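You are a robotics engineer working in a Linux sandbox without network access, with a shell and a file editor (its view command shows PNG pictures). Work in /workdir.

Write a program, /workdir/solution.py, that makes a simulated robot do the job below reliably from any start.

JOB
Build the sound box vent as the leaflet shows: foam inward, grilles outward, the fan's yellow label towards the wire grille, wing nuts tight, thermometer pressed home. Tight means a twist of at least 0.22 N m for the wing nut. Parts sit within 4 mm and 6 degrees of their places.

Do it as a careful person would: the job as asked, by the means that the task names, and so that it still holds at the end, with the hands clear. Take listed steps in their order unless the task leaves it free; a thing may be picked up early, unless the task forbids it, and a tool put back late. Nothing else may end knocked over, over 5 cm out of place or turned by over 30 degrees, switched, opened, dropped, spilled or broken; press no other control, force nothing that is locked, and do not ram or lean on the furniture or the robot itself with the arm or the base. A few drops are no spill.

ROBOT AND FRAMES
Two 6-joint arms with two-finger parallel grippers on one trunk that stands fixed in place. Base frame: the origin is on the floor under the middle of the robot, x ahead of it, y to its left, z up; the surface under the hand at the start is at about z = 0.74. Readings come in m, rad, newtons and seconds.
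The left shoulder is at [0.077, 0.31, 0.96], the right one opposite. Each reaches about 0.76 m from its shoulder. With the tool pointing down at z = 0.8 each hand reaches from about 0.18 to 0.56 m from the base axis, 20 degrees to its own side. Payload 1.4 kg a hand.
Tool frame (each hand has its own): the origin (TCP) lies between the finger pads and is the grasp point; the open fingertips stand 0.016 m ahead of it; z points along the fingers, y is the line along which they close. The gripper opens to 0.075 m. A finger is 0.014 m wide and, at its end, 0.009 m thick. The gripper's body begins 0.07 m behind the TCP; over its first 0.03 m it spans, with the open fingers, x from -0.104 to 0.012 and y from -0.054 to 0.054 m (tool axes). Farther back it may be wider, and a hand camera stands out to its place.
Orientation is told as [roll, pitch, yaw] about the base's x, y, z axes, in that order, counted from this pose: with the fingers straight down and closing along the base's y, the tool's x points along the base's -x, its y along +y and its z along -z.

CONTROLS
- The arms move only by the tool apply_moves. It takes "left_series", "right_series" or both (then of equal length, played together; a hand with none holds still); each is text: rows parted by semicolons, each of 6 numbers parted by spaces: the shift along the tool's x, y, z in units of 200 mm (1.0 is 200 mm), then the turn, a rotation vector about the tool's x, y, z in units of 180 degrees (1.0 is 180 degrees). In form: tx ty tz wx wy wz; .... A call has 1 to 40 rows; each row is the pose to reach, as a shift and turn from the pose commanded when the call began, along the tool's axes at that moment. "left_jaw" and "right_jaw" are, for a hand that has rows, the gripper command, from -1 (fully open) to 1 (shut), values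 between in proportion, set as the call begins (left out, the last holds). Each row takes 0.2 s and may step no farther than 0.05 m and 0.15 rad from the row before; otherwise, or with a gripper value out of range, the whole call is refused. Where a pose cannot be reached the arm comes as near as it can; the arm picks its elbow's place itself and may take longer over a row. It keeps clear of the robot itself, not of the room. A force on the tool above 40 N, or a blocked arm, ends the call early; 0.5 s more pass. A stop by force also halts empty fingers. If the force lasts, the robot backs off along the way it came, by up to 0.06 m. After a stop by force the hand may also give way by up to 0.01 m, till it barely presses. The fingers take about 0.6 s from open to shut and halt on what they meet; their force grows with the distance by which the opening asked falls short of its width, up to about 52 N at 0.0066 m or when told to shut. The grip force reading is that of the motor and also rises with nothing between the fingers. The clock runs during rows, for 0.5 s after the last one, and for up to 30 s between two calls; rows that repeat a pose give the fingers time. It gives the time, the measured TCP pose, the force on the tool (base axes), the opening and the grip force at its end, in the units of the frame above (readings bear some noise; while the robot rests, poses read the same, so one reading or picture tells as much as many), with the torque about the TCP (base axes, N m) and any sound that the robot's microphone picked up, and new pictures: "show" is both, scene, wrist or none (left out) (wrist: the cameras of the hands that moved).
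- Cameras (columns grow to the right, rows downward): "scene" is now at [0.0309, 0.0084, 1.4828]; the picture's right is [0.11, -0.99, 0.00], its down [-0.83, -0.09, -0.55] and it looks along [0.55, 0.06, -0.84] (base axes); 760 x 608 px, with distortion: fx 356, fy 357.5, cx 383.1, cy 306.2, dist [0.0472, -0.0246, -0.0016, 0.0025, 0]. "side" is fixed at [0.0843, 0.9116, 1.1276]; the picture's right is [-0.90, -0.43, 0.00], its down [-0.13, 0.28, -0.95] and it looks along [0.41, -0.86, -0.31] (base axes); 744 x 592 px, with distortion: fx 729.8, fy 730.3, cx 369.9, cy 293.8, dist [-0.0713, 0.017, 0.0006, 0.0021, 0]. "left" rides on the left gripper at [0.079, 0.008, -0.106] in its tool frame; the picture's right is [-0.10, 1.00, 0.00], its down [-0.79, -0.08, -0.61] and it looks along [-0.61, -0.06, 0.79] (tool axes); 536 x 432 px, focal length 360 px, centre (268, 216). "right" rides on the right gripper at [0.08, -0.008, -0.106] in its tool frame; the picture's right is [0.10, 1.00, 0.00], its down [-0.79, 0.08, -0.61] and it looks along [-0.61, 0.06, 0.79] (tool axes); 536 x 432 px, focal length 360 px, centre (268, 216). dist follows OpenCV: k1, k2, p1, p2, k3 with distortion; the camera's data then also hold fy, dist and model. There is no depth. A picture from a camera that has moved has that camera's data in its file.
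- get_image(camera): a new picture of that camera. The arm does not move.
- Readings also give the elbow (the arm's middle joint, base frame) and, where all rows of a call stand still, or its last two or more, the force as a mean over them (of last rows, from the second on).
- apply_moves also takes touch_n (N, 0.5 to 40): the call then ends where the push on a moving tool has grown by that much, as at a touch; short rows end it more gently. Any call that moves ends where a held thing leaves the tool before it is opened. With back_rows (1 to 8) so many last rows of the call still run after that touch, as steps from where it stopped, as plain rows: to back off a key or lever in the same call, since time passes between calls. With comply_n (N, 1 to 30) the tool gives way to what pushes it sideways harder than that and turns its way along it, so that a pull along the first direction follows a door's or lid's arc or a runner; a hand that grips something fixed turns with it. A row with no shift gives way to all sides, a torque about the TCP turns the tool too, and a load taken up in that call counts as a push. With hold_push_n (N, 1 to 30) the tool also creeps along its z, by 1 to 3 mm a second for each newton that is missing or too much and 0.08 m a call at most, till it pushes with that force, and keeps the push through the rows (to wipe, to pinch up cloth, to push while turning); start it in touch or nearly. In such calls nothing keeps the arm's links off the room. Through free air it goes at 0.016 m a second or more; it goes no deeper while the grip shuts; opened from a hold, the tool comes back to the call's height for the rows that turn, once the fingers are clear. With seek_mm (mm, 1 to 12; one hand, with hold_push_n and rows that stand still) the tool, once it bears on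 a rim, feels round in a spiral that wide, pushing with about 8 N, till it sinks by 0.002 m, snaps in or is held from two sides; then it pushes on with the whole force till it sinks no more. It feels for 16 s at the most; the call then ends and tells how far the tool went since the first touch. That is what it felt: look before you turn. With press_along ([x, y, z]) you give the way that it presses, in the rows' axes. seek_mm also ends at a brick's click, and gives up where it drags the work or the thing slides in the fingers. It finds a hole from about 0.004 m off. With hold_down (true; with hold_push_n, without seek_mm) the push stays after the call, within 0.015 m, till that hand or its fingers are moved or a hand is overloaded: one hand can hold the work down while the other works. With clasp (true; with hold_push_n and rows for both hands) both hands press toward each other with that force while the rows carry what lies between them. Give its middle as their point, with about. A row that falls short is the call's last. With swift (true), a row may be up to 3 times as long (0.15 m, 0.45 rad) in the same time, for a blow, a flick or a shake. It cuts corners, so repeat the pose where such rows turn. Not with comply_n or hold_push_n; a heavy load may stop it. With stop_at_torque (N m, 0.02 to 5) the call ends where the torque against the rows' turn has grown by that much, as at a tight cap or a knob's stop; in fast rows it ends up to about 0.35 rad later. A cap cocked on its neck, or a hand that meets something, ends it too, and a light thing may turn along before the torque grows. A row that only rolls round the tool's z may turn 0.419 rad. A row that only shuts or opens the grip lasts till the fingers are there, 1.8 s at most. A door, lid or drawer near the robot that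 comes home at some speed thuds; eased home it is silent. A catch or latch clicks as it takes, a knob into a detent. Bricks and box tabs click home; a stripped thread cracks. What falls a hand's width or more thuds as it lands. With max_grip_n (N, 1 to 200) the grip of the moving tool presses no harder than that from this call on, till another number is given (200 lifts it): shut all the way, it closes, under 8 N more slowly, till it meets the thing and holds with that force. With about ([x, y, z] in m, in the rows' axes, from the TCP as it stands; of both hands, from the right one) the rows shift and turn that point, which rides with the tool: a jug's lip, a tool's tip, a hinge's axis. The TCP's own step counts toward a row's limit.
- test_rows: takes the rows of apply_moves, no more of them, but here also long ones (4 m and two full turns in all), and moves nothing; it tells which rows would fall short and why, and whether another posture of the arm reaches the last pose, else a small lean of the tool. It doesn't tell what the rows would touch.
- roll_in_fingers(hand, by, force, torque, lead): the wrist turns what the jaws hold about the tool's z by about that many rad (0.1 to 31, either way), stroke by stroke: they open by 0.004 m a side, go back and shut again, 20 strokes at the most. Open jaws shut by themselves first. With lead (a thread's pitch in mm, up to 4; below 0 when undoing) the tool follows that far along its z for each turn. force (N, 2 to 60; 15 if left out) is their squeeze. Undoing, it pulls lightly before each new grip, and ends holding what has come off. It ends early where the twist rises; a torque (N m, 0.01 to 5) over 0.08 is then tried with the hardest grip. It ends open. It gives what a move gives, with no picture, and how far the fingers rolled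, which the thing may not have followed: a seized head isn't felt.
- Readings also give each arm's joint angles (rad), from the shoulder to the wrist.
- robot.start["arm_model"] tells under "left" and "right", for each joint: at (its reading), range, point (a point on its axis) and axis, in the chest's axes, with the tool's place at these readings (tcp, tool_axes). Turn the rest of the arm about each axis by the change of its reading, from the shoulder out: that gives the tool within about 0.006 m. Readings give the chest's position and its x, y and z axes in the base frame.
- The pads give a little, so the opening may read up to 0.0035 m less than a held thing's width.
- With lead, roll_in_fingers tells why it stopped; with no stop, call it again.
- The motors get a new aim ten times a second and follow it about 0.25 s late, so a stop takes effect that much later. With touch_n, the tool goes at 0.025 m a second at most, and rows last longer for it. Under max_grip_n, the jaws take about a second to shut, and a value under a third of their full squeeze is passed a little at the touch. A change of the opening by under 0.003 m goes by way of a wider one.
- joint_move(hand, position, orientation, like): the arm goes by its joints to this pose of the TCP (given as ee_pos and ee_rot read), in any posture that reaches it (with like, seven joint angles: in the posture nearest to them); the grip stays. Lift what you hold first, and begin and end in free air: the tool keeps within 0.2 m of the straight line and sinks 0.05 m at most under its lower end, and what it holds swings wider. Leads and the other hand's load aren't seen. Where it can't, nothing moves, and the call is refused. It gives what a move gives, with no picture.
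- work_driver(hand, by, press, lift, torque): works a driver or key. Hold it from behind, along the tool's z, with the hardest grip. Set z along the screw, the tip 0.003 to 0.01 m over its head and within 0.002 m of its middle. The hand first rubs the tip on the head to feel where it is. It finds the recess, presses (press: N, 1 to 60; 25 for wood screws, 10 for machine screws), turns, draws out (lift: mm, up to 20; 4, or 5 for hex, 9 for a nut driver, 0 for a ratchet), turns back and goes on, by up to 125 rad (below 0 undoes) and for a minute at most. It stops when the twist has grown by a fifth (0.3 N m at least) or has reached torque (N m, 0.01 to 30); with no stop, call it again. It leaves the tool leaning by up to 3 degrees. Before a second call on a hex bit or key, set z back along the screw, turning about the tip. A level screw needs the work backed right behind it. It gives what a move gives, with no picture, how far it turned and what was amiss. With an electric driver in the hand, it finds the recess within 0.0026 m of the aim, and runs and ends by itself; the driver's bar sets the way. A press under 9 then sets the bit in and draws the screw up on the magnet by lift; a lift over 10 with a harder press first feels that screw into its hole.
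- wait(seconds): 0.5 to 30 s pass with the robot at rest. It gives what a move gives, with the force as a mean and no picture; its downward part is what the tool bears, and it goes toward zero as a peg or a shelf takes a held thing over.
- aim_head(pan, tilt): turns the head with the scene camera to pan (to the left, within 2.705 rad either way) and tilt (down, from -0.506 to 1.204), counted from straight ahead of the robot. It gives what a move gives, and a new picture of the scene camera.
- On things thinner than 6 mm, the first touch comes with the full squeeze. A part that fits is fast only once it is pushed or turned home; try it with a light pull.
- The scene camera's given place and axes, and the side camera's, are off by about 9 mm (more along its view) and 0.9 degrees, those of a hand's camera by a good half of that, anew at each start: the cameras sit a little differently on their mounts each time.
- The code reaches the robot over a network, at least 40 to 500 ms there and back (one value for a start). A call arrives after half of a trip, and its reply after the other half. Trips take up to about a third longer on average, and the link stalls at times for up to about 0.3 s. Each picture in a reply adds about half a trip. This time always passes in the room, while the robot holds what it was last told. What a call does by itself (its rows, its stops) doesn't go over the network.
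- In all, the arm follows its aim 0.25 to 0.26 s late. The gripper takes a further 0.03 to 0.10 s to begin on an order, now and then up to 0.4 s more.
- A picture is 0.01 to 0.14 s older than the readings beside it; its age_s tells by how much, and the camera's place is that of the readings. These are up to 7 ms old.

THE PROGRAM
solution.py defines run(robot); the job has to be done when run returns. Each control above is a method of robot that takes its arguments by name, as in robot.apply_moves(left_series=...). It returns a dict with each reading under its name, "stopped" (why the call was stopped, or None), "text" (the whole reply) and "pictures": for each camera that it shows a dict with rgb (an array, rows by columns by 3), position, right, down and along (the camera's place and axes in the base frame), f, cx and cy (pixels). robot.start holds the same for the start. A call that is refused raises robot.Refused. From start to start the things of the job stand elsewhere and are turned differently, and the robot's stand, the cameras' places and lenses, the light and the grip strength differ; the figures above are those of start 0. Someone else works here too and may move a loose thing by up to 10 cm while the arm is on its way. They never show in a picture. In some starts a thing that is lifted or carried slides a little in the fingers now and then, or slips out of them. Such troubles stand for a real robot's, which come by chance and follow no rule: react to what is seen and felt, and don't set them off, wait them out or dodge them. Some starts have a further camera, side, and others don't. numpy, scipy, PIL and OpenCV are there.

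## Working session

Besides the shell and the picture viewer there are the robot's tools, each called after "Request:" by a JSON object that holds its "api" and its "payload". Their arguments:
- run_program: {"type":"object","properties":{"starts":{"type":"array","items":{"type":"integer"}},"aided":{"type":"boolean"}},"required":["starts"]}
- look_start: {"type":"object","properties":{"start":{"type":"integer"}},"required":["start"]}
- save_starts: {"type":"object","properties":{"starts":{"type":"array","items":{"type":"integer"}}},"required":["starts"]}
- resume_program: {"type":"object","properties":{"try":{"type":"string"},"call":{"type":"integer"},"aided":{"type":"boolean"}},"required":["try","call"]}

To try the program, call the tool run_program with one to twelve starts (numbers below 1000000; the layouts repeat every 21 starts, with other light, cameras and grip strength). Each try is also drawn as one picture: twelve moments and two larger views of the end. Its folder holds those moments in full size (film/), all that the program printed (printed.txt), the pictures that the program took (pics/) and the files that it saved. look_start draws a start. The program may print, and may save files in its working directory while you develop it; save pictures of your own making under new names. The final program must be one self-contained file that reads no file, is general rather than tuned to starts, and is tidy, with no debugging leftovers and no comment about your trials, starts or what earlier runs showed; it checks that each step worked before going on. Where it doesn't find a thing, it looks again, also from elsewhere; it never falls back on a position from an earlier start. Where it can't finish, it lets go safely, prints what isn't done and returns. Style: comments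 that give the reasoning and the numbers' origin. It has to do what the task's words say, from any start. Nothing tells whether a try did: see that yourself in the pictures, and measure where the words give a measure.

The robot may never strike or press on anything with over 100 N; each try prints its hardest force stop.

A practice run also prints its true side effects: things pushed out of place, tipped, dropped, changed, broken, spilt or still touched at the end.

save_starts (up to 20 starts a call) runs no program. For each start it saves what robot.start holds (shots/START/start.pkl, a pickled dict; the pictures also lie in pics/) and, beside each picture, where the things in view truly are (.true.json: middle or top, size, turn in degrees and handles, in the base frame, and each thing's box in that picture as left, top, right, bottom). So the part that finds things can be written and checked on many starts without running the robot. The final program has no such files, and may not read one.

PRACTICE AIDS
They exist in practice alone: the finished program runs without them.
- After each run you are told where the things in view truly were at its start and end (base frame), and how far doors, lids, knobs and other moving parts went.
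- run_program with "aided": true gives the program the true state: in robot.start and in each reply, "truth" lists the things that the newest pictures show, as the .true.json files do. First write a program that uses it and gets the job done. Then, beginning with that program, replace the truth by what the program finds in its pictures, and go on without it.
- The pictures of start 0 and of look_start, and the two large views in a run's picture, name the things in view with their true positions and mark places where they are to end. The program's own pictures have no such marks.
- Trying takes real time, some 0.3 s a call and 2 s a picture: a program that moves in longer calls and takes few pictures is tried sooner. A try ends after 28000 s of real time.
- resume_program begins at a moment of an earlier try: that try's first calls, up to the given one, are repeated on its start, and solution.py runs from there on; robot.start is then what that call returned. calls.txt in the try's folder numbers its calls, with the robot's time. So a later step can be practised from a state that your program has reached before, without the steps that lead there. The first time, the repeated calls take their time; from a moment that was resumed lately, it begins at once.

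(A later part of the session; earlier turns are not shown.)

```bash
cd /workdir; cat dev/k5.py; cat dev/k2.py; cat dev/xlog.py
```

```text
# ---------------------------------------------------------------------------------------------
# Choosing grips, hands and places to regrip.

X, Y, Z = np.eye(3)
# The corners of a fingertip, in the tool's axes (mm).
TIP = np.array([[8.3, 0, 15.6], [-4.2, 0, 15.6], [-11.1, 0, 9.3]])
Grip = collections.namedtuple("Grip", "pose width cost skew", defaults=[0.0])


def pinch(point, across, toward, depth=0.0):
    """The tool's pose (from mm) closing along `across`, the fingers pointing along `toward`,
    with the point that far ahead of the TCP."""
    return pose((point - depth * toward) * MM, np.stack([np.cross(across, toward), across, toward], -1))


def slant(degrees, way=X):
    """Straight down, leant towards a level direction."""
    return way * math.sin(degrees * DEG) - Z * math.cos(degrees * DEG)


def tip_pinch(across, tilt):
    """A pinch of a small thing that stands on its origin, the fingertips 1.5 mm above its base."""
    T = pinch(np.zeros(3), across, slant(tilt, np.cross(Z, across)))
    tips = carry(T, TIP * MM)
    return pose(-tips[:2].mean(0) * [1, 1, 0] + (1.5 * MM - tips[:, 2].min()) * Z) @ T


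def heading(degrees):
    return turn(2, degrees * DEG) @ X


@functools.cache
def grips(kind, dragging=False):
    """The ways to hold a thing, in its own axes, as arrays. The cost says how little a way is liked."""
    low, high = SHAPES[kind].corners.min(0) / MM, SHAPES[kind].corners.max(0) / MM
    ways = []
    for flip, tilt in itertools.product((1, -1), range(-80, 81, 8)):
        lean = (tilt / 45) ** 2
        if kind in SEATS:
            # By an edge, deep enough for the whole pad (it ends 10 mm behind the TCP): the top, or else an end or the foot.
            y, width, end = (low[1] + high[1]) / 2, high[1] - low[1], high[0] - 11
            for x in range(-96, 97, 12) if kind == "wall" else (-end, 0, end):
                ways.append((pinch(np.array([x, y, high[2] - 12]), flip * Y, slant(tilt)), width, lean + abs(x) / (150 if kind == "wall" else 80)))
            if abs(tilt) <= 48 and tilt % 16 == 0:
                for x, z, a in [(side * end, z, -90 * side) for side in (1, -1) for z in (15, 45)] + [(0, 12, 180)]:
                    ways.append((pinch(np.array([x, y, z]), flip * Y, slant(a + tilt)), width, lean + 1))
        if kind == "lid" and not dragging and abs(tilt) <= 48:
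            ways.append((pinch(np.array([-3, 0, 28]), flip * Y, slant(tilt)), 20.4, lean))
        if abs(tilt) > 40:
            continue
        if kind == "baffle":
            # Across its width, which is the only way when it lies flat.
            for z, side in itertools.product((45, 74), (-88, 0, 88)):
                ways.append((pinch(z * Z, flip * X, slant(side + tilt, Y), 8), 60, 1.5))
        if kind == "floor":
            # By the web between a wall's slot and the board's edge.
            ways += [(pinch(y * Y + 9 * Z, flip * Y, slant(tilt)), 22.1, lean) for y in (-74, 74)]
        if kind == "lid" and dragging:
            # Leaning across the handle, one fingertip at its foot and the other over its far edge.
            for roll in range(-39, 40, 3):
                R = turn(0, roll * DEG)
                width = 20.4 * R[1, 1] + 19 * abs(R[2, 1])
                tips = np.array([-3, 0, 10]) - np.sign(roll) * (10.2 * Y - width / 2 * R @ Y)
                ways.append((pinch(tips, flip * R @ Y, R @ slant(tilt), 15), width, 3 * lean + abs(roll) / 15))
        if kind == "buffer":
            ways += [(tip_pinch(flip * heading(a), tilt), 22, lean) for a in range(0, 180, 20)]
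        if kind == "nut":
            # By the hub, the wings standing out between the fingers.
            ways.append((tip_pinch(flip * Y, tilt), 14, 3 * lean))
        if kind == "thermometer":
            for a in range(0, 180, 30):
                across = flip * heading(a)
                for side, depth in itertools.product((0, 88, 180, -88), (4, 11)):
                    ways.append((pinch(5.6 * Z, across, slant(side + tilt, np.cross(Z, across)), depth), 39.5, lean / 4 + depth / 20))
                # Or the dial between face and back, the fingertips stopping short of the stem.
                if tilt % 16 == 0:
                    ways += [(pinch(5.6 * Z + 13 * across, face * Z, -turn(2, tilt * DEG) @ across, 9), 11.3, 1) for face in (1, -1)]
    poses, widths, costs = map(np.array, zip(*ways))
    return Grip(poses, widths * MM, costs)


class Seat:
    """A place for a thing: a pose on a parent; how deep the thing sinks in after its first touch; how far
    aside (along its y) it comes down; and how far (rad) the hand must be able to turn it there."""

    def __init__(self, parent, T, depth=0.0, aside=0.0, twist=0.0, cost=0.0):
        self.parent, self.T, self.depth, self.aside, self.twist, self.cost = parent, T, depth, aside, twist, cost

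    @property
    def pose(self):
        return self.parent.pose @ self.T


def opening_for(width, skew=0.0):
    return np.minimum(width + 0.014 + 0.04 * np.abs(np.sin(skew)), OPENING)


def skewed(T, angle):
    """Poses turned on the spot about the vertical."""
    return pose(T[..., :3, 3], turn(2, angle) @ T[..., :3, :3])


def hover(shape, T, obstacles):
    """How far a thing must rise from T to be 12 mm above whatever stands within 20 mm of it."""
    heights = np.arange(0.012, 0.2, 0.004)
    room = clearance(boxes([(up(heights) @ T, shape)]), obstacles, 0.02)
    return next((h for k, h in enumerate(heights) if (room[k:] >= np.minimum(0.02, 0.0115 + heights[k:] - h)).all()), 0.2)


def rise(thing, T, tool):
    """How far the tool must rise for its fingertips to be 15 mm above the thing at T (the floor's studs aside)."""
    corners = thing.shape.corners[:8 if thing.name == "floor" else None]
    return np.maximum(carry(T, corners)[..., 2].max(-1)[..., None] + 0.031 - tool[..., 2, 3], 0.02)


def strain(room):
    """The cost of a posture by the room (rad) it leaves to the joints' ends, which corrections will need."""
    safe = np.maximum(room, 0.01)
    return np.where(room > 0.01, (0.035 / safe) ** 2 + 0.02 / safe, np.inf)


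class Planner:
    """Finds the hand, the grip and the stops on the way that bring a thing to one of its goals."""

    def __init__(self, room, thing, holder=None, dragging=False, variety=0.0):
        self.room, self.thing, self.holder, self.dragging = room, thing, holder, dragging
        self.arms, self.around = list(room.rig.arms.values()), room.obstacles([thing])
        ways = grips(thing.name, dragging)
        ways = ways.pose, ways.width, ways.cost + variety * room.world.random.uniform(size=len(ways.cost))
        if holder:
            ways = (np.concatenate([[v], rest]) for v, rest in zip((inv(thing.pose) @ holder.pose, holder.width, 0), ways))
        self.ways, self.skews = Grip(*ways), {}

    def grip(self, number, arm=None):
        return Grip(*(v[number] for v in self.ways[:3]), self.skews[arm][number] if arm in self.skews else 0.0)

    def costs(self, arm, seat, exact):
        """The cost of each grip at a seat (None: where the thing is), by reach and (exact) by clearance.
        A thing that stands free may be taken askew, since the closing pads turn it square."""
        if seat or self.thing.parent or self.thing.name in BOARDS + ("buffer",):
            return self.square_costs(arm, seat, exact)
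        angles = np.array([0, 12, -12, 24, -24, 36, -36][:3 if self.thing.name == "thermometer" else None]) * DEG
        cost = np.array([self.square_costs(arm, None, exact, a) + 5 * abs(a) + 0.7 * bool(a) for a in angles])
        self.skews[arm] = angles[cost.argmin(0)]
        return cost.min(0)

    def square_costs(self, arm, seat, exact, skew=0.0):
        thing, ways = self.thing, self.ways
        present = (np.arange(len(ways.cost)) == 0) & bool(self.holder)
        if self.holder and not seat:
            return np.where(present & (arm is self.holder), 0, np.inf)
        place = seat.pose if seat else thing.pose
        tools = skewed(place @ ways.pose, skew)
        lift = rise(thing, place, tools)
        (low, room), (high, more) = arm.solve(tools), arm.solve(up(lift) @ tools)
        room, fine = np.minimum(room, more), 0.0
        if exact and not self.dragging:
            # Clear of all around it: a must on the way down to a seat, and welcome on the way up.
            top, more = arm.solve(up(np.maximum(lift, hover(thing.shape, place, self.around))) @ tools)
            high = np.where(more[:, None] > 0.01, top, high)
            room, fine = (np.minimum(room, more), 0.0) if seat else (room, 2.0 * (more <= 0.01))
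        if seat and seat.depth:
            # A leaning hand aims less well, and its camera sees less of the place.
            fine += 25 * (1 + tools[:, 2, 2]) ** 2
        if seat and seat.twist:
            turned = place @ pose(R=turn(2, np.linspace(0, seat.twist, 7)))[:, None] @ ways.pose
            room = np.minimum(room, arm.solve(turned)[1].min(0))
        cost = np.where((tools[:, 2, 2] < 0.1) & ~(present & (arm is not self.holder)), strain(room) + fine, np.inf)
        ok = np.flatnonzero(np.isfinite(cost))
        if exact and len(ok):
            opening = opening_for(ways.width[ok], skew)
            spare = np.min([clearance(arm.boxes(q[ok], opening), self.around, 0.02) for q in (low, (low + high) / 2, high)], 0)
            if not self.dragging:
                own = clearance(arm.boxes(low[ok], opening), boxes([(place, thing.shape)]), 0.02)
                spare = np.where((own > 0.002 * bool(skew)) | present[ok], spare, -1)
            if skew:
                swung = clearance(boxes([(np.vstack([[place], tools[ok] @ inv(ways.pose[ok])]) + up(0.006) - up(0), thing.shape)]), self.around)
                spare = np.where(swung[1:] > min(swung[0] - 0.004, 0.002), spare, -1)
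            cost[ok] += np.where(spare > 0, 0.003 / (np.abs(spare) + 0.001), np.inf)
        return cost

    def leg(self, goals, rests=()):
        """The first leg (arm, grip, seat) of the cheapest way, putting the thing down on the rests to regrip
        where need be. Clearance, which takes long, is reckoned only for the places that the best way uses."""
        seats = [None, *goals, *rests]
        fees = np.array([np.inf] + [seat.cost for seat in seats[1:]])
        # Until it is reckoned, clearance is taken to cost as much as a gap of 2 mm.
        cost = np.array([[self.costs(arm, seat, False) + 1 for seat in seats] for arm in self.arms])
        checked = set()
        while True:
            to_go = np.where(np.arange(len(seats)) <= len(goals), 0, np.inf)
            for _ in range(3):
                arriving = cost + (to_go + fees)[:, None]
                total = cost + (arriving.min(1) + self.ways.cost + 2)[:, None]
                to_go = np.minimum(to_go, total.min((0, 2)))
            if np.isinf(total[:, 0]).all():
                return None
            legs, at = [], 0
            while not 0 < at <= len(goals):
                a, g = np.unravel_index(total[:, at].argmin(), total[:, at].shape)
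                legs.append((a, g, at, at := arriving[a, :, g].argmin()))
            unchecked = {(a, p) for a, _, *ends in legs for p in ends} - checked
            if not unchecked:
                a, g, _, p = legs[0]
                say("  plan", self.thing.name, [(self.arms[a].name, self.ways.pose[g, :3, 3] * 1e3, self.ways.pose[g, :3, 2], p) for a, g, _, p in legs], total[:, 0].min(), len(checked), self.grip(g, self.arms[a]).skew / DEG)
                return self.arms[a], self.grip(g, self.arms[a]), seats[p]
            for a, p in unchecked:
                cost[a, p] = self.costs(self.arms[a], seats[p], True)
            checked |= unchecked

    def meeting(self, goals):
        """A hand-over on the way to a goal: the giver and its grip, the taker and its grip, and the thing's pose in the air."""
        arms, ways, random = self.arms, self.ways, self.room.world.random
        first = np.array([self.costs(arm, None, True) for arm in arms]) + ways.cost
        last = np.min([[self.costs(arm, seat, True) for arm in arms] for seat in goals], 0) + ways.cost
        pairs = []
        for a, g in np.argwhere(first < np.sort(first.ravel())[min(60, first.size - 1)]):
            h = np.flatnonzero(np.isfinite(last[1 - a]))
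            giving = boxes(arms[a].parts(ways.pose[g], opening_for(ways.width[g])))
            spare = np.min([clearance(boxes(arms[1 - a].parts(ways.pose[h] @ up(-back), opening_for(ways.width[h]))), giving, 0.02)
                            for back in (0, 0.02)], 0)
            pairs += [(first[a, g] + last[1 - a, k] + 0.01 / s, a, g, k) for k, s in zip(h, spare) if s > 0.003]
        airs = pose(random.uniform([0.27, -0.15, 0.9], [0.45, 0.15, 1.1], (6000, 3)), Rotation.random(6000, random).as_matrix())
        for _, a, g, h in sorted(pairs)[:40]:
            (q, room), (p, more) = [arm.solve(airs @ ways.pose[k] @ up(np.array([[0], [-0.06]]))) for arm, k in ((arms[a], g), (arms[1 - a], h))]
            room = np.minimum(room, more).min(0)
            for k in np.argsort(-room)[:12]:
                giving, taking = arms[a].boxes(q[:1, k], ways.width[g]), arms[1 - a].boxes(p[:, k], opening_for(ways.width[h]))
                if room[k] > 0.15 and min(clearance(both, self.around).min() for both in (giving, taking)) > 0.03 \
                        and (clearance(taking, (giving[0][0], giving[1])) > [0.002, 0.025]).all():
                    say("  meeting", arms[a].name, ways.pose[g, :3, 1:3].T, ways.pose[h, :3, 1:3].T, airs[k, :3, 3] * 1e3, room[k], q[0, k] / DEG, p[0, k] / DEG)
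                    return arms[a], self.grip(g, arms[a]), arms[1 - a], self.grip(h), airs[k]
        return None


# ---------------------------------------------------------------------------------------------
# The kit, measured from pictures (mm). A panel's origin is the middle of its shoulder, with x along it,
# z up and its marked side (grille, foam or label) towards +y; so a seated panel's origin lies on its board.

TABLE_Z = 0.74
TALL, TAB, LID = 87, 9, 9
STUDS = [(x, y) for x in (-138, 138) for y in (-73, 73)]
STUD_TOP = 116


def slot(x, y, long, wide, across=False):
    a, b = (wide, long) if across else (long, wide)
    return box(SLOT, (x - a / 2, x + a / 2), (y - b / 2, y + b / 2), (-1, 0.02))


def panel(material, length, tab, *faces):
    return Shape(box(material, length, 12, (0, TALL)), box(material, tab, 12, (-TAB, 0)), *faces)


def wing(side):
    outline = [(5, 3), (5, 8.6), (9.6, 17.2), (16.8, 17.2), (18.7, 12.2), (15.1, 5.3), (9, 3)]
    return CHROME, np.array([[side * x, y, z] for x, z in outline for y in (-1.8, 1.8)], float)


# Where the leaflet puts each panel on the floor: x, y (mm) and the way its marked side faces (degrees of yaw).
SEATS = {"baffle": [(-52, 14, 90), (-2, -14, 90), (48, 14, 90)], "fan": [(98, 0, -90)], "filter": [(-100, 0, 90)],
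         "louvre": [(-140, 0, 90)], "grille": [(140, 0, -90)], "wall": [(0, 56, 180), (0, -56, 0)]}
# How the kit comes on its rack and its tray.
RACKED = {"filter": [(0, 0, 0)], "louvre": [(-118, 0, 180)], "grille": [(118, 0, 180)],
          "wall": [(0, 115, 0), (0, 170, 0)]}
RACK_BAFFLES = [(x, 57.3, 0) for x in (-105.7, 0, 105.7)]
ON_TRAY = {kind: [(x, y, 0) for y in (82.5, 27.5, -27.5, -82.5)] for kind, x in (("buffer", -75), ("nut", -15))}
PROBE_HOLE = (72, 0)

SHAPES = {
    "floor": Shape(box(WOOD, 320, 170, (-18, 0)), slot(98, 0, 82, 27.3, True),
                   *[slot(x, y, 121.3, 13.8) for x, y, _ in SEATS["wall"]],
                   *[slot(x, y, 37.6, 13.6, True) for kind in ("baffle", "filter", "louvre", "grille") for x, y, _ in SEATS[kind]],
                   *[rod(METAL, 5.7, (0, STUD_TOP - 0.5), at, sides=8) for at in STUDS]),
    "lid": Shape(box(WOOD, 320.5, 170.5, (0.5, LID)), box(WOOD, (-49.5, 34.5), 20.4, (LID, 29)),
                 *[rod(HOLE, 8.2, (8, LID + 0.02), at, sides=8) for at in STUDS], rod(HOLE, 5.6, (8, LID + 0.02), PROBE_HOLE, sides=8)),
    "rack": Shape(box(WOOD, 332.5, (-25, 197), (-18, 0)), *[slot(x, y, 37.6, 13.6) for x, y, _ in RACK_BAFFLES]),
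    "tray": Shape(box(WOOD, 241, 231, (-37, 0))),
    "baffle": panel(WOOD, 60, 36, *[box(DARK, 58, (6 * side, 10.5 * side), (3, 85)) for side in (1, -1)]),
    "filter": panel(BLUE, 88, 36),
    "louvre": panel(WOOD, 88, 36, rod(METAL, 74, (6, 9), (0, 44), 1), rod(OTHER, 63, (-6.02, -5), (0, 44), 1)),
    "grille": panel(WOOD, 88, 36, rod(OTHER, 72, (6, 9), (0, 44), 1), rod(OTHER, 63, (-6.02, -5), (0, 44), 1)),
    "wall": panel(WOOD, 292, 120, box(DARK, 286, (6, 10.4), (2, 85))),
    "fan": Shape(box(DARK, 79.8, 24.9, (-TAB, 79.8 - TAB)), rod(YELLOW, 32, (11, 12.47), (0, 40 - TAB), 1)),
    "buffer": Shape(rod(DARK, 22, (0, 8))),
    "nut": Shape(rod(CHROME, 14, (0, 9), sides=12), wing(1), wing(-1)),
    "thermometer": Shape(rod(CHROME, 39.5, (0, 11.3), sides=20), rod(DIAL, 37, (10.5, 11.32)), rod(CHROME, 4.9, (-30, 0), sides=8)),
    "leaflet": Shape(box(PAPER, 4, 414, (0, 302))),
}
# The height of each thing's origin when it stands on the table (mm).
STANDS = dict(floor=18, lid=0, rack=18, tray=38, buffer=0, nut=0, leaflet=0, fan=TAB, baffle=TAB, filter=TAB,
              louvre=TAB, grille=TAB, wall=TAB)


LEAFLET_LEAN = 26.6 * DEG


def place(x, y, yaw=0, z=0):
    return flat_pose(x * MM, y * MM, z * MM, yaw * DEG)


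# ---- development only ----
import pickle, time, traceback, io, zlib, types, os
np.set_printoptions(suppress=True, linewidth=250, precision=2)
def _f(x):
    if isinstance(x, (float, np.floating)): return '%.4g' % x if abs(x) < .1 else '%.2f' % x
    if isinstance(x, np.ndarray): return '[' + ' '.join('%.1f' % v for v in x.ravel()) + ']'
    if isinstance(x, (tuple, list)): return '(' + ' '.join(map(_f, x)) + ')'
    return str(x)
def say(*a):
    with open('out.txt', 'a') as f: print(*map(_f, a), file=f)
class Logged:
    def __init__(s, robot, n=0):
        s.r = robot; s.start = robot.start; s.Refused = robot.Refused; s.n = n; s.cap = 1e9; s.truth = {}; s.log = []; s.note(robot.start)
    def note(s, o):
        s.t = o.get('t', getattr(s, '__dict__').get('t', 0))
        if 'truth' in o and o.get('pictures'): s.truth = o['truth']
    def __getattr__(s, name):
        def f(**k):
            if s.t > s.cap: raise RuntimeError('step takes too long')
            s.n += 1; o = getattr(s.r, name)(**k); s.note(o)
            s.log.append((s.n, name, k, {a: b for a, b in o.items() if a != 'pictures'}))
            if o.get('pictures'): s.pic = o['pictures']
            for key in o:
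                if 'reach' in key or 'sound' in key or 'heard' in key or key == 'stopped' and o[key]: say('   !!', s.n, key, str(o[key])[:150])
            return o
        return f
_known = lambda: {**{'shape ' + k: v for k, v in SHAPES.items()}, **{k: v for k, v in globals().items() if isinstance(v, type) and v.__module__ == Rig.__module__}}
def dumps(job):
    ids = {id(v): k for k, v in _known().items()}; ids[id(job.rig.robot)] = 'robot'
    class P(pickle.Pickler):
        def persistent_id(s, o): return ids.get(id(o))
    b = io.BytesIO(); P(b).dump(job); return zlib.compress(b.getvalue(), 1)
def loads(b, robot=None):
    known = _known(); known['robot'] = robot or 'robot'
    class U(pickle.Unpickler):
        def persistent_load(s, k): return known[k]
    return U(io.BytesIO(zlib.decompress(b))).load()
def snap(job, picture, thing=None):
    R = job.rig.robot; cam = [k for k, a in job.arms.items() if a.camera is picture.camera] or ['scene']
    open('snap_%03d.pkl' % R.n, 'wb').write(pickle.dumps((cam[0], {k: cv2.imencode('.png', v)[1] if k == 'rgb' else v for k, v in R.pic[cam[0]].items()}, dumps(job))))
    say('      @%d' % R.n) if thing is None else None
NAMES = dict(floor='vent floor', lid='vent lid', baffle='foam baffle', fan='cooling fan', filter='blue dust filter', louvre='louvre panel', grille='wire grille panel', wall='side wall', buffer='rubber buffer', nut='wing nut', thermometer='thermometer')
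def tell(job, thing):
    tr = [t for t in job.rig.robot.truth if NAMES[thing.name] in t['name']]
    if tr:
        c = carry(thing.pose, thing.shape.centre); t = min(tr, key=lambda t: np.linalg.norm(t['centre'] - c))
        say('   truth', thing.name, np.array(t['centre']) * 1e3, t['yaw'], t['tilt'], 'belief off', (c - t['centre']) * 1e3)
STEP_CAP = 420
def run(robot):
    first = fails = 0
    if RESUME:
        R = Logged(robot, RESUME[1]); first, b = pickle.load(open('/workdir/runs/%s/state_%03d.pkl' % RESUME, 'rb')); job = loads(b, R); job.world.__dict__.setdefault('casts', {})
        for a in job.arms.values(): a.update(robot.start) if 'left_ee_pos' in robot.start else 0; a.hand.loosen(PLAY); a.resync()
        job.floor.loosen(spread(3, 0, 0, 1))
        if not hasattr(job, 'seated'): job.seated = {t: [Seat(job.floor, t.T, TAB * MM)] for t in job.room.at_rest() if t.parent is job.floor and t.name in SEATS}
    else:
        R = Logged(robot); job = Job(R)
    try:
        for k, step in list(enumerate(job.steps()))[first:LAST]:
            open('state_%03d.pkl' % R.n, 'wb').write(pickle.dumps((k, dumps(job))))
            say('== step', k, getattr(step, 'args', ''), 'call', R.n, 'cpu', time.process_time(), 't', R.t)
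            R.cap = R.t + STEP_CAP
            try: step()
            except Exception as e:
                say('FAILED', k, traceback.format_exc()[-700:]); fails += 1
                if fails >= 2 or k in (0, 1, 2, 10, 11, 12): break
                R.cap = R.t + 100; job.give_up()
        open('state_%03d.pkl' % R.n, 'wb').write(pickle.dumps((LAST, dumps(job)))); say('== end call', R.n, 't', R.t)
    except Exception:
        say(traceback.format_exc())
    finally:
        pickle.dump(R.log, open('log.pkl', 'wb'))
```

```bash
cd /workdir; cat dev/k4.py; cat dev/k3.py
```

```text
# ---------------------------------------------------------------------------------------------
# Finding the things.

def sweep(attitudes, spots, yaws):
    """Every attitude (a pose at the table's origin), at every spot (x, y), turned by every yaw."""
    turned = (pose(R=turn(2, np.asarray(yaws, float)))[:, None] @ np.array(attitudes)).reshape(-1, 4, 4)
    return (pose(np.insert(np.asarray(spots, float), 2, 0, axis=1))[:, None] @ turned).reshape(-1, 4, 4)


def patch(middle, radius, step):
    line = np.arange(-round(radius / step), round(radius / step) + 1) * step
    grid = np.stack(np.meshgrid(line, line), -1).reshape(-1, 2)
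    return grid[np.linalg.norm(grid, axis=1) <= radius + 1e-6] + middle[:2]


def resting(shape, R, level):
    """The pose with attitude R at which a shape's lowest corner lies at the given level."""
    return pose([0, 0, level - (shape.corners @ R.T)[:, 2].min()], R)


# How things can come to lie, other than upright: turns about their x and y axes (degrees).
FACE_DOWN, FACE_UP, ON_END, ON_OTHER_END = (-90, 0), (90, 0), (0, 90), (0, -90)
LYING = dict(baffle=[FACE_UP, ON_END], filter=[FACE_UP, ON_END], louvre=[FACE_UP, FACE_DOWN, ON_END, ON_OTHER_END],
             grille=[FACE_UP, FACE_DOWN, ON_END, ON_OTHER_END], wall=[FACE_UP, FACE_DOWN], fan=[FACE_UP, FACE_DOWN],
             buffer=[(90, 0)], nut=[(90, 0), (122, 0)], thermometer=[(a, 0) for a in (92, 60, 35, 10, 180)])


def attitudes(kind, level=TABLE_Z):
    """The ways in which a thing can rest on a flat surface; the first is the usual one."""
    if kind == "leaflet":
        return [pose([0, 0, level], turn(1, LEAFLET_LEAN))]
    ways = [(0, 0)] * (kind != "thermometer") + LYING.get(kind, [])
    return [resting(SHAPES[kind], turn(0, a * DEG) @ turn(1, b * DEG), level) for a, b in ways]


# The table as a half-space, and the plate that carries the arms (measured from the side camera's pictures).
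GROUND = Shape(box(GREEN, 4000, 4000, (-200, 0)), box(OTHER, (-100, 158), 1040, (75, 153)))
SEATED = spread(0.4, 0.2, 0.7, 0.6)
NOWHERE = up(-5)
BOARDS = ("rack", "tray", "floor", "lid")
COMES_ON = dict(baffle="rack", fan="tray", thermometer="tray")
# What gives a thing away in a picture: a material, about how high that lies (mm), and how finely to search (mm).
SIGNS = dict(rack=(BLUE, 60, 12), leaflet=(PAPER, 0, 25), tray=(WOOD, 38, 15), floor=(WOOD, 18, 15), lid=(WOOD, 9, 15),
             fan=(DARK, 35, 12), baffle=(DARK, 40, 8), filter=(BLUE, 30, 10), louvre=(WOOD, 20, 12), grille=(WOOD, 20, 12),
             wall=(WOOD, 20, 15), buffer=(DARK, 7, 4), nut=(CHROME, 8, 4), thermometer=(CHROME, 15, 6))


def about(point, axis, degrees):
    return pose(point) @ pose(R=turn(axis, np.array(degrees) * DEG)) @ pose(-point)


def twins(kind):
    """The turns that leave a thing looking nearly as it did: in a panel's plane, and end for end."""
    centre = SHAPES[kind].centre
    found = [about(centre, 2, (90, 180, 270) if kind == "tray" else (180,))] * (kind in ("tray", "floor", "lid", *SEATS))
    if kind in SEATS and kind != "fan":
        found.insert(0, about(np.array([0, 0, TALL * MM / 2]), 1, (180,) if kind in ("baffle", "wall") else (90, 180, 270)))
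    return found


def middle(thing):
    return carry(thing.pose, thing.shape.centre)


def sits(thing, T, within):
    """Whether a thing is that near the pose T; how a round one is turned, or a two-faced one, does not matter."""
    off = gap(T, thing.pose)
    if thing.name in ("baffle", "filter") and T[:3, 1] @ thing.pose[:3, 1] < 0:
        off = gap(T @ place(0, 0, 180), thing.pose)
    if thing.name in ("buffer", "nut", "thermometer"):
        off[3:] = np.linalg.norm(T[:3, 2] - thing.pose[:3, 2]), 0, 0
    return (np.abs(off) < within).all()


class Room:
    def __init__(self, rig):
        self.rig, self.world, self.things = rig, rig.world, {}

    def add(self, kind, parent=None, T=None, sigma=None):
        thing = Node(self.world, kind, parent, NOWHERE if T is None else T, sigma, SHAPES[kind])
        # What does not ride on a board has to be seen from close by before it is taken.
        thing.sure = parent is not None
        self.things.setdefault(kind, []).append(thing)
        return thing

    def at_rest(self, without=()):
        return [thing for things in self.things.values() for thing in things
                if thing.name != "leaflet" and not any(node in without for node in thing.line)]

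    def obstacles(self, without=(), arm=None):
        """The boxes of the table, of all things but these and what rides on them, and of an arm."""
        frames, half = boxes([(up(TABLE_Z), GROUND)] + [(thing.pose, thing.shape) for thing in self.at_rest(without) + self.things["leaflet"]])
        if arm:
            more = arm.boxes(arm.q)
            frames, half = np.vstack([frames, more[0]]), np.vstack([half, more[1] + 0.01])
        return frames, half

    def on_level(self, picture, pixels, z):
        origin, rays = picture.camera.pose[:3, 3], picture.rays(np.asarray(pixels, float))
        return (origin + rays * (z - origin[2]) / np.minimum(rays[:, 2:], -1e-3))[:, :2]

    def find_table(self, picture):
        green = cv2.morphologyEx((picture.suits[..., GREEN] > 0.6).astype(np.uint8), cv2.MORPH_OPEN, np.ones((3, 3)))
        _, labels, stats, _ = cv2.connectedComponentsWithStats(cv2.dilate(green, np.ones((25, 25))))
        # The rim is drawn in by 5 px (12 mm), about what the camera's own error may put it out by.
        green = cv2.erode(green, np.ones((11, 11))) * (labels == 1 + stats[1:, cv2.CC_STAT_AREA].argmax())
        pixels = np.argwhere(green)[::3, ::-1]
        rim = cv2.approxPolyDP(cv2.convexHull(pixels.astype(np.int32)), 2, True)[:, 0]
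        self.outline = self.on_level(picture, rim, TABLE_Z)
        corners = np.array([[x, y, z] for x, y in self.outline / MM for z in (-30, 0)], float)
        self.table = Node(self.world, "table", None, pose([0, 0, TABLE_Z]), None, Shape((GREEN, corners)))

    def on_table(self, spots, margin):
        sides = self.table.shape.planes[np.abs(self.table.shape.planes[:, 2]) < 0.5]
        return spots[(spots @ sides[:, :2].T + sides[:, 3]).max(1) < -margin]

    def ground(self, spots, without=None):
        """The height of the table, or of the board that lies there, at each spot."""
        level = np.full(len(spots), TABLE_Z)
        for board in self.at_rest([without]):
            if board.name in BOARDS:
                corners = board.shape.corners[:8]
                local = carry(inv(board.pose), np.insert(spots, 2, board.pose[2, 3], axis=1))[:, :2]
                over = ((local > corners.min(0)[:2]) & (local < corners.max(0)[:2])).all(1)
                level = np.where(over, np.maximum(level, board.pose[2, 3] + corners[:, 2].max()), level)
        return level

    def slots(self, kind):
        """The slots, as (board, pose on it), in which a panel of this kind can stand."""
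        rack, floor = self.things["rack"][0], self.things["floor"][0]
        if kind == "wall":
            found = [(rack, at) for at in RACKED[kind]] + [(floor, at) for at in SEATS[kind]]
        elif kind == "fan":
            found = [(floor, at) for at in SEATS[kind]]
        else:
            found = [(rack, at) for at in RACK_BAFFLES + RACKED["filter"] + RACKED["louvre"] + RACKED["grille"]]
            found += [(floor, at) for at in SEATS[kind] + [(x, y, 0) for x in (-30, 0, 30) for _, y, _ in SEATS["wall"]]]
        return [(board, place(x, y, yaw + a)) for board, (x, y, yaw) in found for a in (0, 180)]

    def odd_spots(self, picture, thing):
        """Spots on the table under pixels that have the thing's colour and that nothing known accounts for."""
        material, height, step = SIGNS[thing.name]
        mask = cv2.morphologyEx((picture.suits[..., material] > 0.5).astype(np.uint8), cv2.MORPH_OPEN, np.ones((3, 3)))
        pixels, found = np.argwhere(mask)[:, ::-1], []
        hidden = [node for node in self.world.nodes if thing in node.line]
        levels = np.unique(self.ground(patch(self.outline.mean(0), 0.8, 0.08), thing).round(2))
        for level in [TABLE_Z] if thing.name in BOARDS + ("leaflet",) else levels:
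            z = level + height * MM
            spots = np.unique(np.round(self.on_level(picture, pixels, z) / (step * MM)), axis=0) * step * MM
            spots = self.on_table(spots, 0.005)
            if thing.name not in BOARDS + ("leaflet",):
                spots = spots[np.abs(self.ground(spots, thing) - level) < 0.007]
            seen = picture.project(np.insert(spots, 2, z, axis=1))
            known = self.world.cast(picture.camera.pose[:3, 3], picture.rays(seen), hidden)[2]
            found.append(spots[picture.suit(seen, known) < 0.5])
        return np.vstack(found)

    def find(self, picture, thing, near=None, seats=(), avoid=(), askew=False):
        """Find a thing, with what rides on it, anywhere or within 15 cm of a point, but not at the points to avoid.
        It may lie in one of the seats, or (askew) lean on something. Returns the match's merit."""
        kind, shape, spots = thing.name, thing.shape, self.odd_spots(picture, thing)
        board = kind in BOARDS + ("leaflet",)
        if near is not None:
            spots = np.vstack([spots[np.linalg.norm(spots - near[:2], axis=1) < 0.15], patch(near, 0.01, 0.01)])
        poses = sweep(attitudes(kind), spots, np.arange(0, 360, 360 if kind == "buffer" and not askew else 7.5 if board else 15) * DEG)
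        if not board:
            poses[:, :2, 3] -= carry(poses, shape.centre)[:, :2] - poses[:, :2, 3]
            poses[:, 2, 3] += self.ground(carry(poses, shape.centre)[:, :2], thing) - TABLE_Z
        slots = (self.slots(kind) if kind in SEATS else []) + [(seat.parent, seat.T) for seat in seats]
        likely = np.array([holder.pose @ T for holder, T in slots] + [thing.pose])
        likely = likely[(likely[:, 2, 3] > 0) & (near is None or np.linalg.norm(likely[:, :2, 3] - near[:2], axis=1) < 0.15)]
        poses = np.vstack([poses, likely])
        centres = carry(poses, shape.centre)

        def prior(T):
            """A thing mostly rests in its usual way, best of all in a slot or where it was, and near the board that it comes on."""
            at, upright = carry(T, shape.centre), T[:, 2, 2]
            known = (np.linalg.norm(at[:, None] - carry(likely, shape.centre), axis=2) < 0.016) & (
                np.abs(np.abs(T[:, None, 2, :3]) - np.abs(likely[:, 2, :3])).max(2) < 0.3) & (upright[:, None] * likely[:, 2, 2] > -0.5)
            sunk = carry(T, shape.corners)[..., 2].min(1) < self.ground(at[:, :2], thing) - 0.006
            bonus = np.where(known.any(1), 0.5, 0.3 * (upright > 0.9) * (kind != "thermometer") - 0.5 * (upright < -0.9) - 0.5 * sunk * (kind in SEATS))
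            if kind in COMES_ON and near is None:
                bonus -= 2 * np.maximum(np.linalg.norm(at - middle(self.things[COMES_ON[kind]][0]), axis=1) - 0.3, 0)
            return bonus

        # No guess may lie within another thing, or a seated panel would be taken for its lost twin.
        free = np.all([node.shape.distance(carry(inv(node.pose), centres)) > 0.002 for node in self.at_rest([thing]) if not board and node.name != "floor"]
                      + [np.linalg.norm(centres - point, axis=1) > 0.06 for point in avoid] + [centres[:, 2] > 0], 0)
        if not free.any():
            return 0
        riders = {node: node.shape for node in self.at_rest() if node.parent is thing}
        thing.shape = Shape(*shape.solids, *[solid for node in riders for solid in node.shape.moved(node.T)])
        for node in riders:
            node.shape = None
        sigma = spread(8, 0.3, 0.05, 2.5) if board else spread(0.6 * SIGNS[kind][2], 0.5, 0.3, 8)
        if kind == "thermometer" or askew and not board:
            sigma = spread(0.6 * SIGNS[kind][2], 1 + 60 * shape.radius, 7, 8)
        merit = hunt(self.world, picture, thing, poses[free], sigma, 6 if near is None else 4, prior, twins(kind))
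        for node, own in {**riders, thing: shape}.items():
            node.shape = own
        if kind == "fan":
            self.read_label(picture, thing)
        fitting = [(holder, T) for holder, T in slots if sits(thing, holder.pose @ T, spread(6, 3, 5, 8))]
        if fitting:
            thing.put(*fitting[-1], SEATED)
        elif not board:
            # What reaches into another part has most likely borrowed that part's edges.
            others = boxes([(node.pose, node.shape) for node in self.at_rest([thing]) if node.name not in BOARDS])
            merit -= 1.0 * (clearance(boxes([(thing.pose[None], shape)]), others)[0] < -0.005)
        say("   find", kind, bool(thing.parent), merit, *self.world.note, len(poses), middle(thing) * 1e3, thing.pose[:3, 2], yaw_of(thing.pose) / DEG)
        return merit

    def read_label(self, picture, fan):
        """Turn the fan's pose round if the colour of its hub says so. False if the hub does not show well."""
        eye = picture.camera.pose[:3, 3]
        facing = unit(eye - middle(fan)) @ fan.pose[:3, 1]
        hub = fan.shape.centre + np.insert(patch(np.zeros(2), 0.009, 0.003), 1, math.copysign(0.0125, facing), axis=1)
        pixels = picture.project(carry(fan.pose, hub))
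        shows = picture.inside(pixels) & (self.world.cast(eye, picture.rays(pixels))[1] == self.world.nodes.index(fan))
        if abs(facing) < 0.3 or shows.mean() < 0.7:
            return False
        if (picture.suit(pixels[shows], YELLOW).mean() > 0.3) != (facing > 0):
            fan.put(fan.parent, fan.T @ place(0, 0, 180), spread(2, 0.5, 0.5, 2), True)
        return True

    def survey(self, picture):
        """Find all things in the head's picture, the large ones first."""
        self.find_table(picture)
        for kind, contents in (("rack", RACKED), ("leaflet", {}), ("tray", ON_TRAY), ("floor", {}), ("lid", {})):
            board = self.add(kind)
            for name, places in contents.items():
                for at in places:
                    self.add(name, board, place(*at), SEATED if kind == "rack" else spread(1.5, 0.1, 0.1, 2))
            self.find(picture, board)
        for kind in ("fan", "baffle", "baffle", "baffle", "thermometer"):
            self.find(picture, self.add(kind))


# ---------------------------------------------------------------------------------------------
# Keeping clear: boxes against boxes.

def boxes(placed):
    """The poses and half sizes of all boxes of these (poses, shape) pairs."""
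    return (np.concatenate([T[..., None, :, :] @ shape.frames for T, shape in placed], -3),
            np.vstack([shape.halves for _, shape in placed]))


def clearance(movers, obstacles, cap=0.04):
    """For each of a row of poses of the moving boxes, their distance from the obstacles, up to `cap`
    (by separating axes, so never overstated; below zero where they overlap)."""
    (frames, half), (back, size) = movers, (inv(obstacles[0]), obstacles[1])
    local = frames[..., :3, 3] @ back[:, :3, :3].reshape(-1, 3).T + back[:, :3, 3].ravel()
    beyond = np.maximum(np.abs(local) - size.ravel(), 0) ** 2
    reach = (np.linalg.norm(half, axis=1)[:, None] + cap) ** 2
    row, mover, other = np.nonzero(beyond[..., 0::3] + beyond[..., 1::3] + beyond[..., 2::3] < reach)
    D = back[other] @ frames[row, mover]
    R = D[:, :3, :3]
    own, fixed = np.swapaxes(R, 1, 2), np.broadcast_to(np.eye(3), R.shape)
    axes = unit(np.concatenate([fixed, own, np.cross(fixed[:, :, None], own[:, None]).reshape(-1, 9, 3)], 1) + 1e-9)
    apart = np.abs(axes @ D[:, :3, 3:]) - np.abs(axes) @ size[other][..., None] - np.abs(axes @ R) @ half[mover][..., None]
    result = np.full(len(frames), cap)
    np.minimum.at(result, row, apart.max((1, 2), initial=-1))
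    return result


# ---------------------------------------------------------------------------------------------
# The arms: where they truly are, and how to bring them to a pose in spite of friction.

OPENING = 0.075
# A finger's cross-sections as the hand's camera shows them: height, front, back, inner and outer face (mm).
FINGER = [(15.6, 8.3, -4.2, 0, 0.6), (9.3, 6.1, -11.1, 0, 4.1), (-9.6, 6.6, -27.2, 0.6, 6.7),
          (-49.9, 6.8, -61, 3.1, 23.2)]


def finger_shape(side):
    rings = [np.array([[f, side * i, z], [b, side * i, z], [f, side * o, z], [b, side * (i + o) / 2, z]])
             for z, f, b, i, o in FINGER]
    return Shape(*[(DARK, np.vstack(pair)) for pair in zip(rings, rings[1:])],
                 box(OTHER, (-88, 10), (2 * side, 27 * side), (-69, -48)))


def finger_bulk(side):
    """The same outline in steps, and at least as thick as the description has the finger's end."""
    return Shape(*[box(OTHER, (back, 8), (0, side * thick), z) for z, back, thick in (
        ((13, 16), -5, 8), ((8, 13), -11, 8), ((1, 8), -18, 8), ((-10, 1), -27, 8), ((-23, -10), -38, 12), ((-36, -23), -50, 18),
        ((-49, -36), -61, 23), ((-69, -49), -88, 27))])


FINGER_BULK = [finger_bulk(1), finger_bulk(-1)]
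HAND_SHAPE = Shape(box(OTHER, (-104, 12), 112, (-100, -66)), rod(OTHER, 66, (-200, -100), (-44, 0), sides=8))
LINK_SHAPES = [None, Shape(box(OTHER, 70, 70, (40, 220)), box(OTHER, 110, 110, (220, 300))), Shape(box(OTHER, (-40, 280), 84, (-45, 55))),
               Shape(box(OTHER, (-40, 100), 72, (-110, 30))), None, None]
CAMERA_SHAPE = Shape(box(OTHER, 34, 34, (-32, -2)), box(OTHER, 14, (0, 75), (-70, -20)))
# What each joint's reading may be off by, and how far it rests short of its command (degrees).
JOINT_ERROR = np.array([1.6, 0.7, 0.7, 2.5, 2.2, 4.0]) * DEG
FRICTION = np.array([0.33, 1.25, 0.85, 0.65, 0.65, 0.75]) * DEG
PLAY, JITTER = spread(3.5, 3, 0.6, 0.7), spread(0.6, 0.5, 0.12, 0.16)
HAND_MOUNT = np.array([3 * MM, 3 * MM, 6.5 * MM, 0.3 * DEG, 0.3 * DEG, 0.3 * DEG])
# About how far the hand and its load travel for a radian of each joint (m).
LEVER = np.array([0.45, 0.45, 0.35, 0.28, 0.22, 0.14])


class Trouble(Exception):
    """A step did not work; whoever catches this looks again and tries anew."""


def camera_pose(data):
    u, _, v = np.linalg.svd(np.stack([data["right"], data["down"], data["along"]], 1))
    return pose(data["position"], u @ v)


def read_pose(reply, hand):
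    return pose(reply[hand + "_ee_pos"], Rotation.from_euler("xyz", reply[hand + "_ee_rot"]).as_matrix() @ DOWN)


class Arm:
    def __init__(self, rig, name):
        self.rig, self.name, self.links, world = rig, name, [], rig.world
        for axis, error, shape in zip(JOINT_AXES, JOINT_ERROR, LINK_SHAPES):
            self.links.append(Node(world, "link", (self.links or [None])[-1], None, np.eye(6)[3 + axis] * error, shape))
        self.hand = Node(world, "hand", self.links[-1], None, PLAY, HAND_SHAPE)
        self.fingers = [Node(world, "finger", self.hand, None, np.eye(6)[1] * 0.2 * MM, finger_shape(s)) for s in (1, -1)]
        self.camera = Node(world, "camera", self.hand, None, HAND_MOUNT, CAMERA_SHAPE)
        self.grasp = Node(world, "grasp", self.hand)
        start = rig.robot.start
        self.camera.read = inv(read_pose(start, name)) @ camera_pose(start["pictures"][name])
        self.q = ik(name, read_pose(start, name))[0]
        self.command = self.q.copy()
        self.lag = np.array([-FRICTION, FRICTION])
        self.held, self.jaw = None, OPENING
        self.update(start)

    def update(self, reply):
        q = ik(self.name, read_pose(reply, self.name))[0]
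        moved = np.abs(q - self.q).max()
        self.hand.fade(math.exp(-moved / (50 * DEG)), PLAY)
        self.hand.loosen(JITTER * min(moved / (0.3 * DEG), 1))
        self.q, self.width = q, reply[self.name + "_grip_width"]
        self.force = np.array(reply[self.name + "_wrist_force"])
        for node, T in zip(self.links + [self.hand], arm_links(self.name, q)):
            node.read = T
        for node, side in zip(self.fingers, (1, -1)):
            node.read = pose([0, side * self.width / 2, 0])

    @property
    def pose(self):
        return self.hand.pose

    @property
    def offsets(self):
        return np.array([rotvec(link.T[:3, :3])[axis] for link, axis in zip(self.links, JOINT_AXES)])

    def solve(self, T):
        """The joint readings at which the tool truly has the poses T, and the room left to the joints' ends."""
        return ik(self.name, T @ inv(self.hand.T), self.offsets)

    def parts(self, T, opening):
        """The hand's parts, as (poses, shape) pairs, with the tool at the poses T."""
        fingers = [(T @ flat_pose(0, side * opening / 2, 0, 0), shape) for side, shape in zip((1, -1), FINGER_BULK)]
        return [(T, HAND_SHAPE), (T @ self.camera.read, CAMERA_SHAPE), *fingers]

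    def boxes(self, q, opening=None):
        """The boxes of the arm at a row of joint readings: as it is now, or empty with this opening."""
        links = chain(self.name, q + self.offsets)
        T = links[-1] @ self.hand.T
        placed = [(link, shape) for link, shape in zip(links, LINK_SHAPES) if shape]
        if opening is None:
            opening = max(self.width, self.jaw)
            if self.held:
                placed.append((T @ inv(self.pose) @ self.held.pose, self.held.shape))
        return boxes(placed + self.parts(T, opening))

    def route(self, goal, obstacles, margin=0.025):
        """A joint path to the goal: straight up, along the straight joint line raised over whatever
        is in its way, and straight down. On a table higher is safer, so no search is needed."""
        line = np.linspace(self.q, goal, 3 + int(np.linalg.norm((goal - self.q) * LEVER) / 0.03))
        tools, layers, stuck = fk(self.name, line + self.offsets) @ self.hand.T, [line], False
        for height in np.arange(1, 19) * 0.015:
            q, room = self.solve(up(height) @ tools)
            # Where the tool cannot rise as it is turned, the shoulder alone lifts it on.
            stuck = stuck | (room < 0.005)
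            layers.append(np.where(stuck[:, None], layers[-1] - np.eye(6)[1] * 0.015 / LEVER[1], q))
        layers = np.array(layers)
        room = clearance(self.boxes(layers.reshape(-1, 6)), obstacles, margin).reshape(len(layers), -1)
        # The other hand may be overhead; then the way must stay lower.
        for top in (19, 12, 7, 3, 1):
            least = np.minimum.accumulate(room[top - 1::-1])[::-1]
            need = (least >= least[-1] - 0.001).argmax(0)
            if least[-1].min() > 0.006 and all(room[:need[k] + 1, k].min() > min(room[0, k] - 0.005, 0.003) for k in (0, -1)):
                break
        else:
            raise Trouble("no free way")
        n = np.arange(len(line))
        level = np.max([np.interp(n, [i, j], need[[i, j]], 0, 0) for i, j in itertools.combinations(n, 2)], 0)
        across = [[np.interp(level[k], range(len(layers)), joint) for joint in layers[:, k].T] for k in n]
        # The arm follows 0.25 s late, so it rests at the two corners not to cut them.
        return list(np.vstack([layers[need[0]:0:-2, 0][::-1], across[0 if need[0] else 1:], layers[need[-1]:0:-2, -1], line[-1:]]))

    def send(self, commands, jaw=None, **options):
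        """Play joint commands as rows, split where a row would step too far."""
        path, limits = [self.command], np.array([0.04, 0.14]) * (3 if options.get("swift") else 1)
        for q in commands:
            for count in itertools.count(1):
                part = np.linspace(path[-1], q, count + 1)
                poses = fk(self.name, part)
                if (np.linalg.norm(gap(poses[:-1], poses[1:]).reshape(-1, 2, 3), axis=2) <= limits).all():
                    break
            path += list(part[1:])
        if jaw is not None:
            self.jaw = jaw
            options[self.name + "_jaw"] = float(np.clip(1 - 2 * jaw / OPENING, -1, 1))
        for first in range(1, len(path), 40):
            part = np.array(path[first:first + 40])
            rows = gap(fk(self.name, self.command), fk(self.name, part)) / np.repeat([0.2, math.pi], 3)
            options[self.name + "_series"] = "; ".join(" ".join("%.6f" % v for v in row) for row in rows)
            reply = self.rig.call("apply_moves", **options)
            self.command = self.q.copy() if reply["stopped"] else part[-1]
            if reply["stopped"]:
                break
            if "out of reach" in reply["text"]:
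                self.resync()
        return reply

    def follow(self, path, touching=False, **options):
        """Move the joints' readings along a path: each command runs ahead of its joint by the friction in the
        way it goes. In free air, that friction is learnt from where the joints come to rest. A tool that is
        `touching` stays behind its path, so each joint's way is then reckoned from where it stands."""
        commands, last, ahead, way = [], self.q, self.command - self.q, np.full(6, -1)
        learn = options.pop("learn", not touching)
        for q in path:
            since = self.q if touching else last
            moves = np.abs(q - since) > 0.04 * DEG
            way, last = np.where(moves, q > since, way), np.where(moves, q, since)
            ahead = np.where(moves, self.lag[way, range(6)], ahead)
            commands.append(np.clip(last + ahead, Q_LOW + 0.002, Q_HIGH - 0.002))
        reply = self.send(commands, **options)
        if reply["stopped"] and (learn or "left the tool" in reply["stopped"]):
            raise Trouble(reply["stopped"])
        for j in np.flatnonzero((way >= 0) & learn):
            self.lag[way[j], j] += 0.4 * np.clip(self.command[j] - self.q[j] - self.lag[way[j], j], -0.6 * DEG, 0.6 * DEG)
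        return reply

    def glide(self, *poses, step=0.012, **options):
        """Move the tool through these poses along straight lines."""
        path = [self.pose]
        for T in poses:
            way = gap(path[-1], T)
            count = 2 + int(max(np.linalg.norm(way[:3]) / step, np.linalg.norm(way[3:]) / 0.1))
            path += list(path[-1] @ nudge(np.linspace(0, 1, count + 1)[1:, None] * way))
        q, room = self.solve(np.array(path[1:]))
        if room.min() < -0.03:
            raise Trouble("out of reach")
        return self.follow(list(q), **options)

    def lift(self, height, **options):
        """Raise the tool by that much, or as far as it can go."""
        q, room = self.solve(up(np.linspace(0, height, 3 + int(height / 0.012))[1:]) @ self.pose)
        if room[0] > -0.01:
            self.follow(list(q[np.minimum.accumulate(room) > -0.01]), **options)

    def home_in(self, T, within, point=(0, 0, 0), tries=5):
        """Glide to T, and go on correcting until a point that rides with the tool is that near its place."""
        for _ in range(tries):
            miss = gap(self.pose, T)
            if max(np.linalg.norm(miss[:3] + np.cross(miss[3:], point)), 0.06 * np.linalg.norm(miss[3:])) < within:
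                break
            self.glide(T)

    def resync(self):
        """Make the command known again, after the robot could not reach it."""
        T = fk(self.name, self.q)
        self.command = self.q.copy()
        self.rig.call("joint_move", hand=self.name, position=T[:3, 3].tolist(),
                      orientation=Rotation.from_matrix(T[:3, :3] @ DOWN).as_euler("xyz").tolist())

    def relax(self):
        """Stop pressing: command each joint into the middle of its friction."""
        self.send([self.q + self.lag.mean(0)])

    def set_jaw(self, opening, **options):
        return self.send([self.command] * 2, jaw=opening, **options)


class Rig:
    """The robot and the belief about it and the room."""

    def __init__(self, robot):
        self.robot, self.world = robot, World()
        self.head = Node(self.world, "camera", None, None, 1.8 * HAND_MOUNT)
        self.arms = {name: Arm(self, name) for name in SIDE}

    def call(self, control, **arguments):
        reply = getattr(self.robot, control)(**arguments)
        if "left_ee_pos" in reply:
            for arm in self.arms.values():
                arm.update(reply)
        return reply

    def picture(self, camera):
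        data = self.call("get_image", camera=camera)["pictures"][camera]
        if camera in self.arms:
            return Picture(data, self.arms[camera].camera)
        self.head.read = camera_pose(data)
        return Picture(data, self.head)
```

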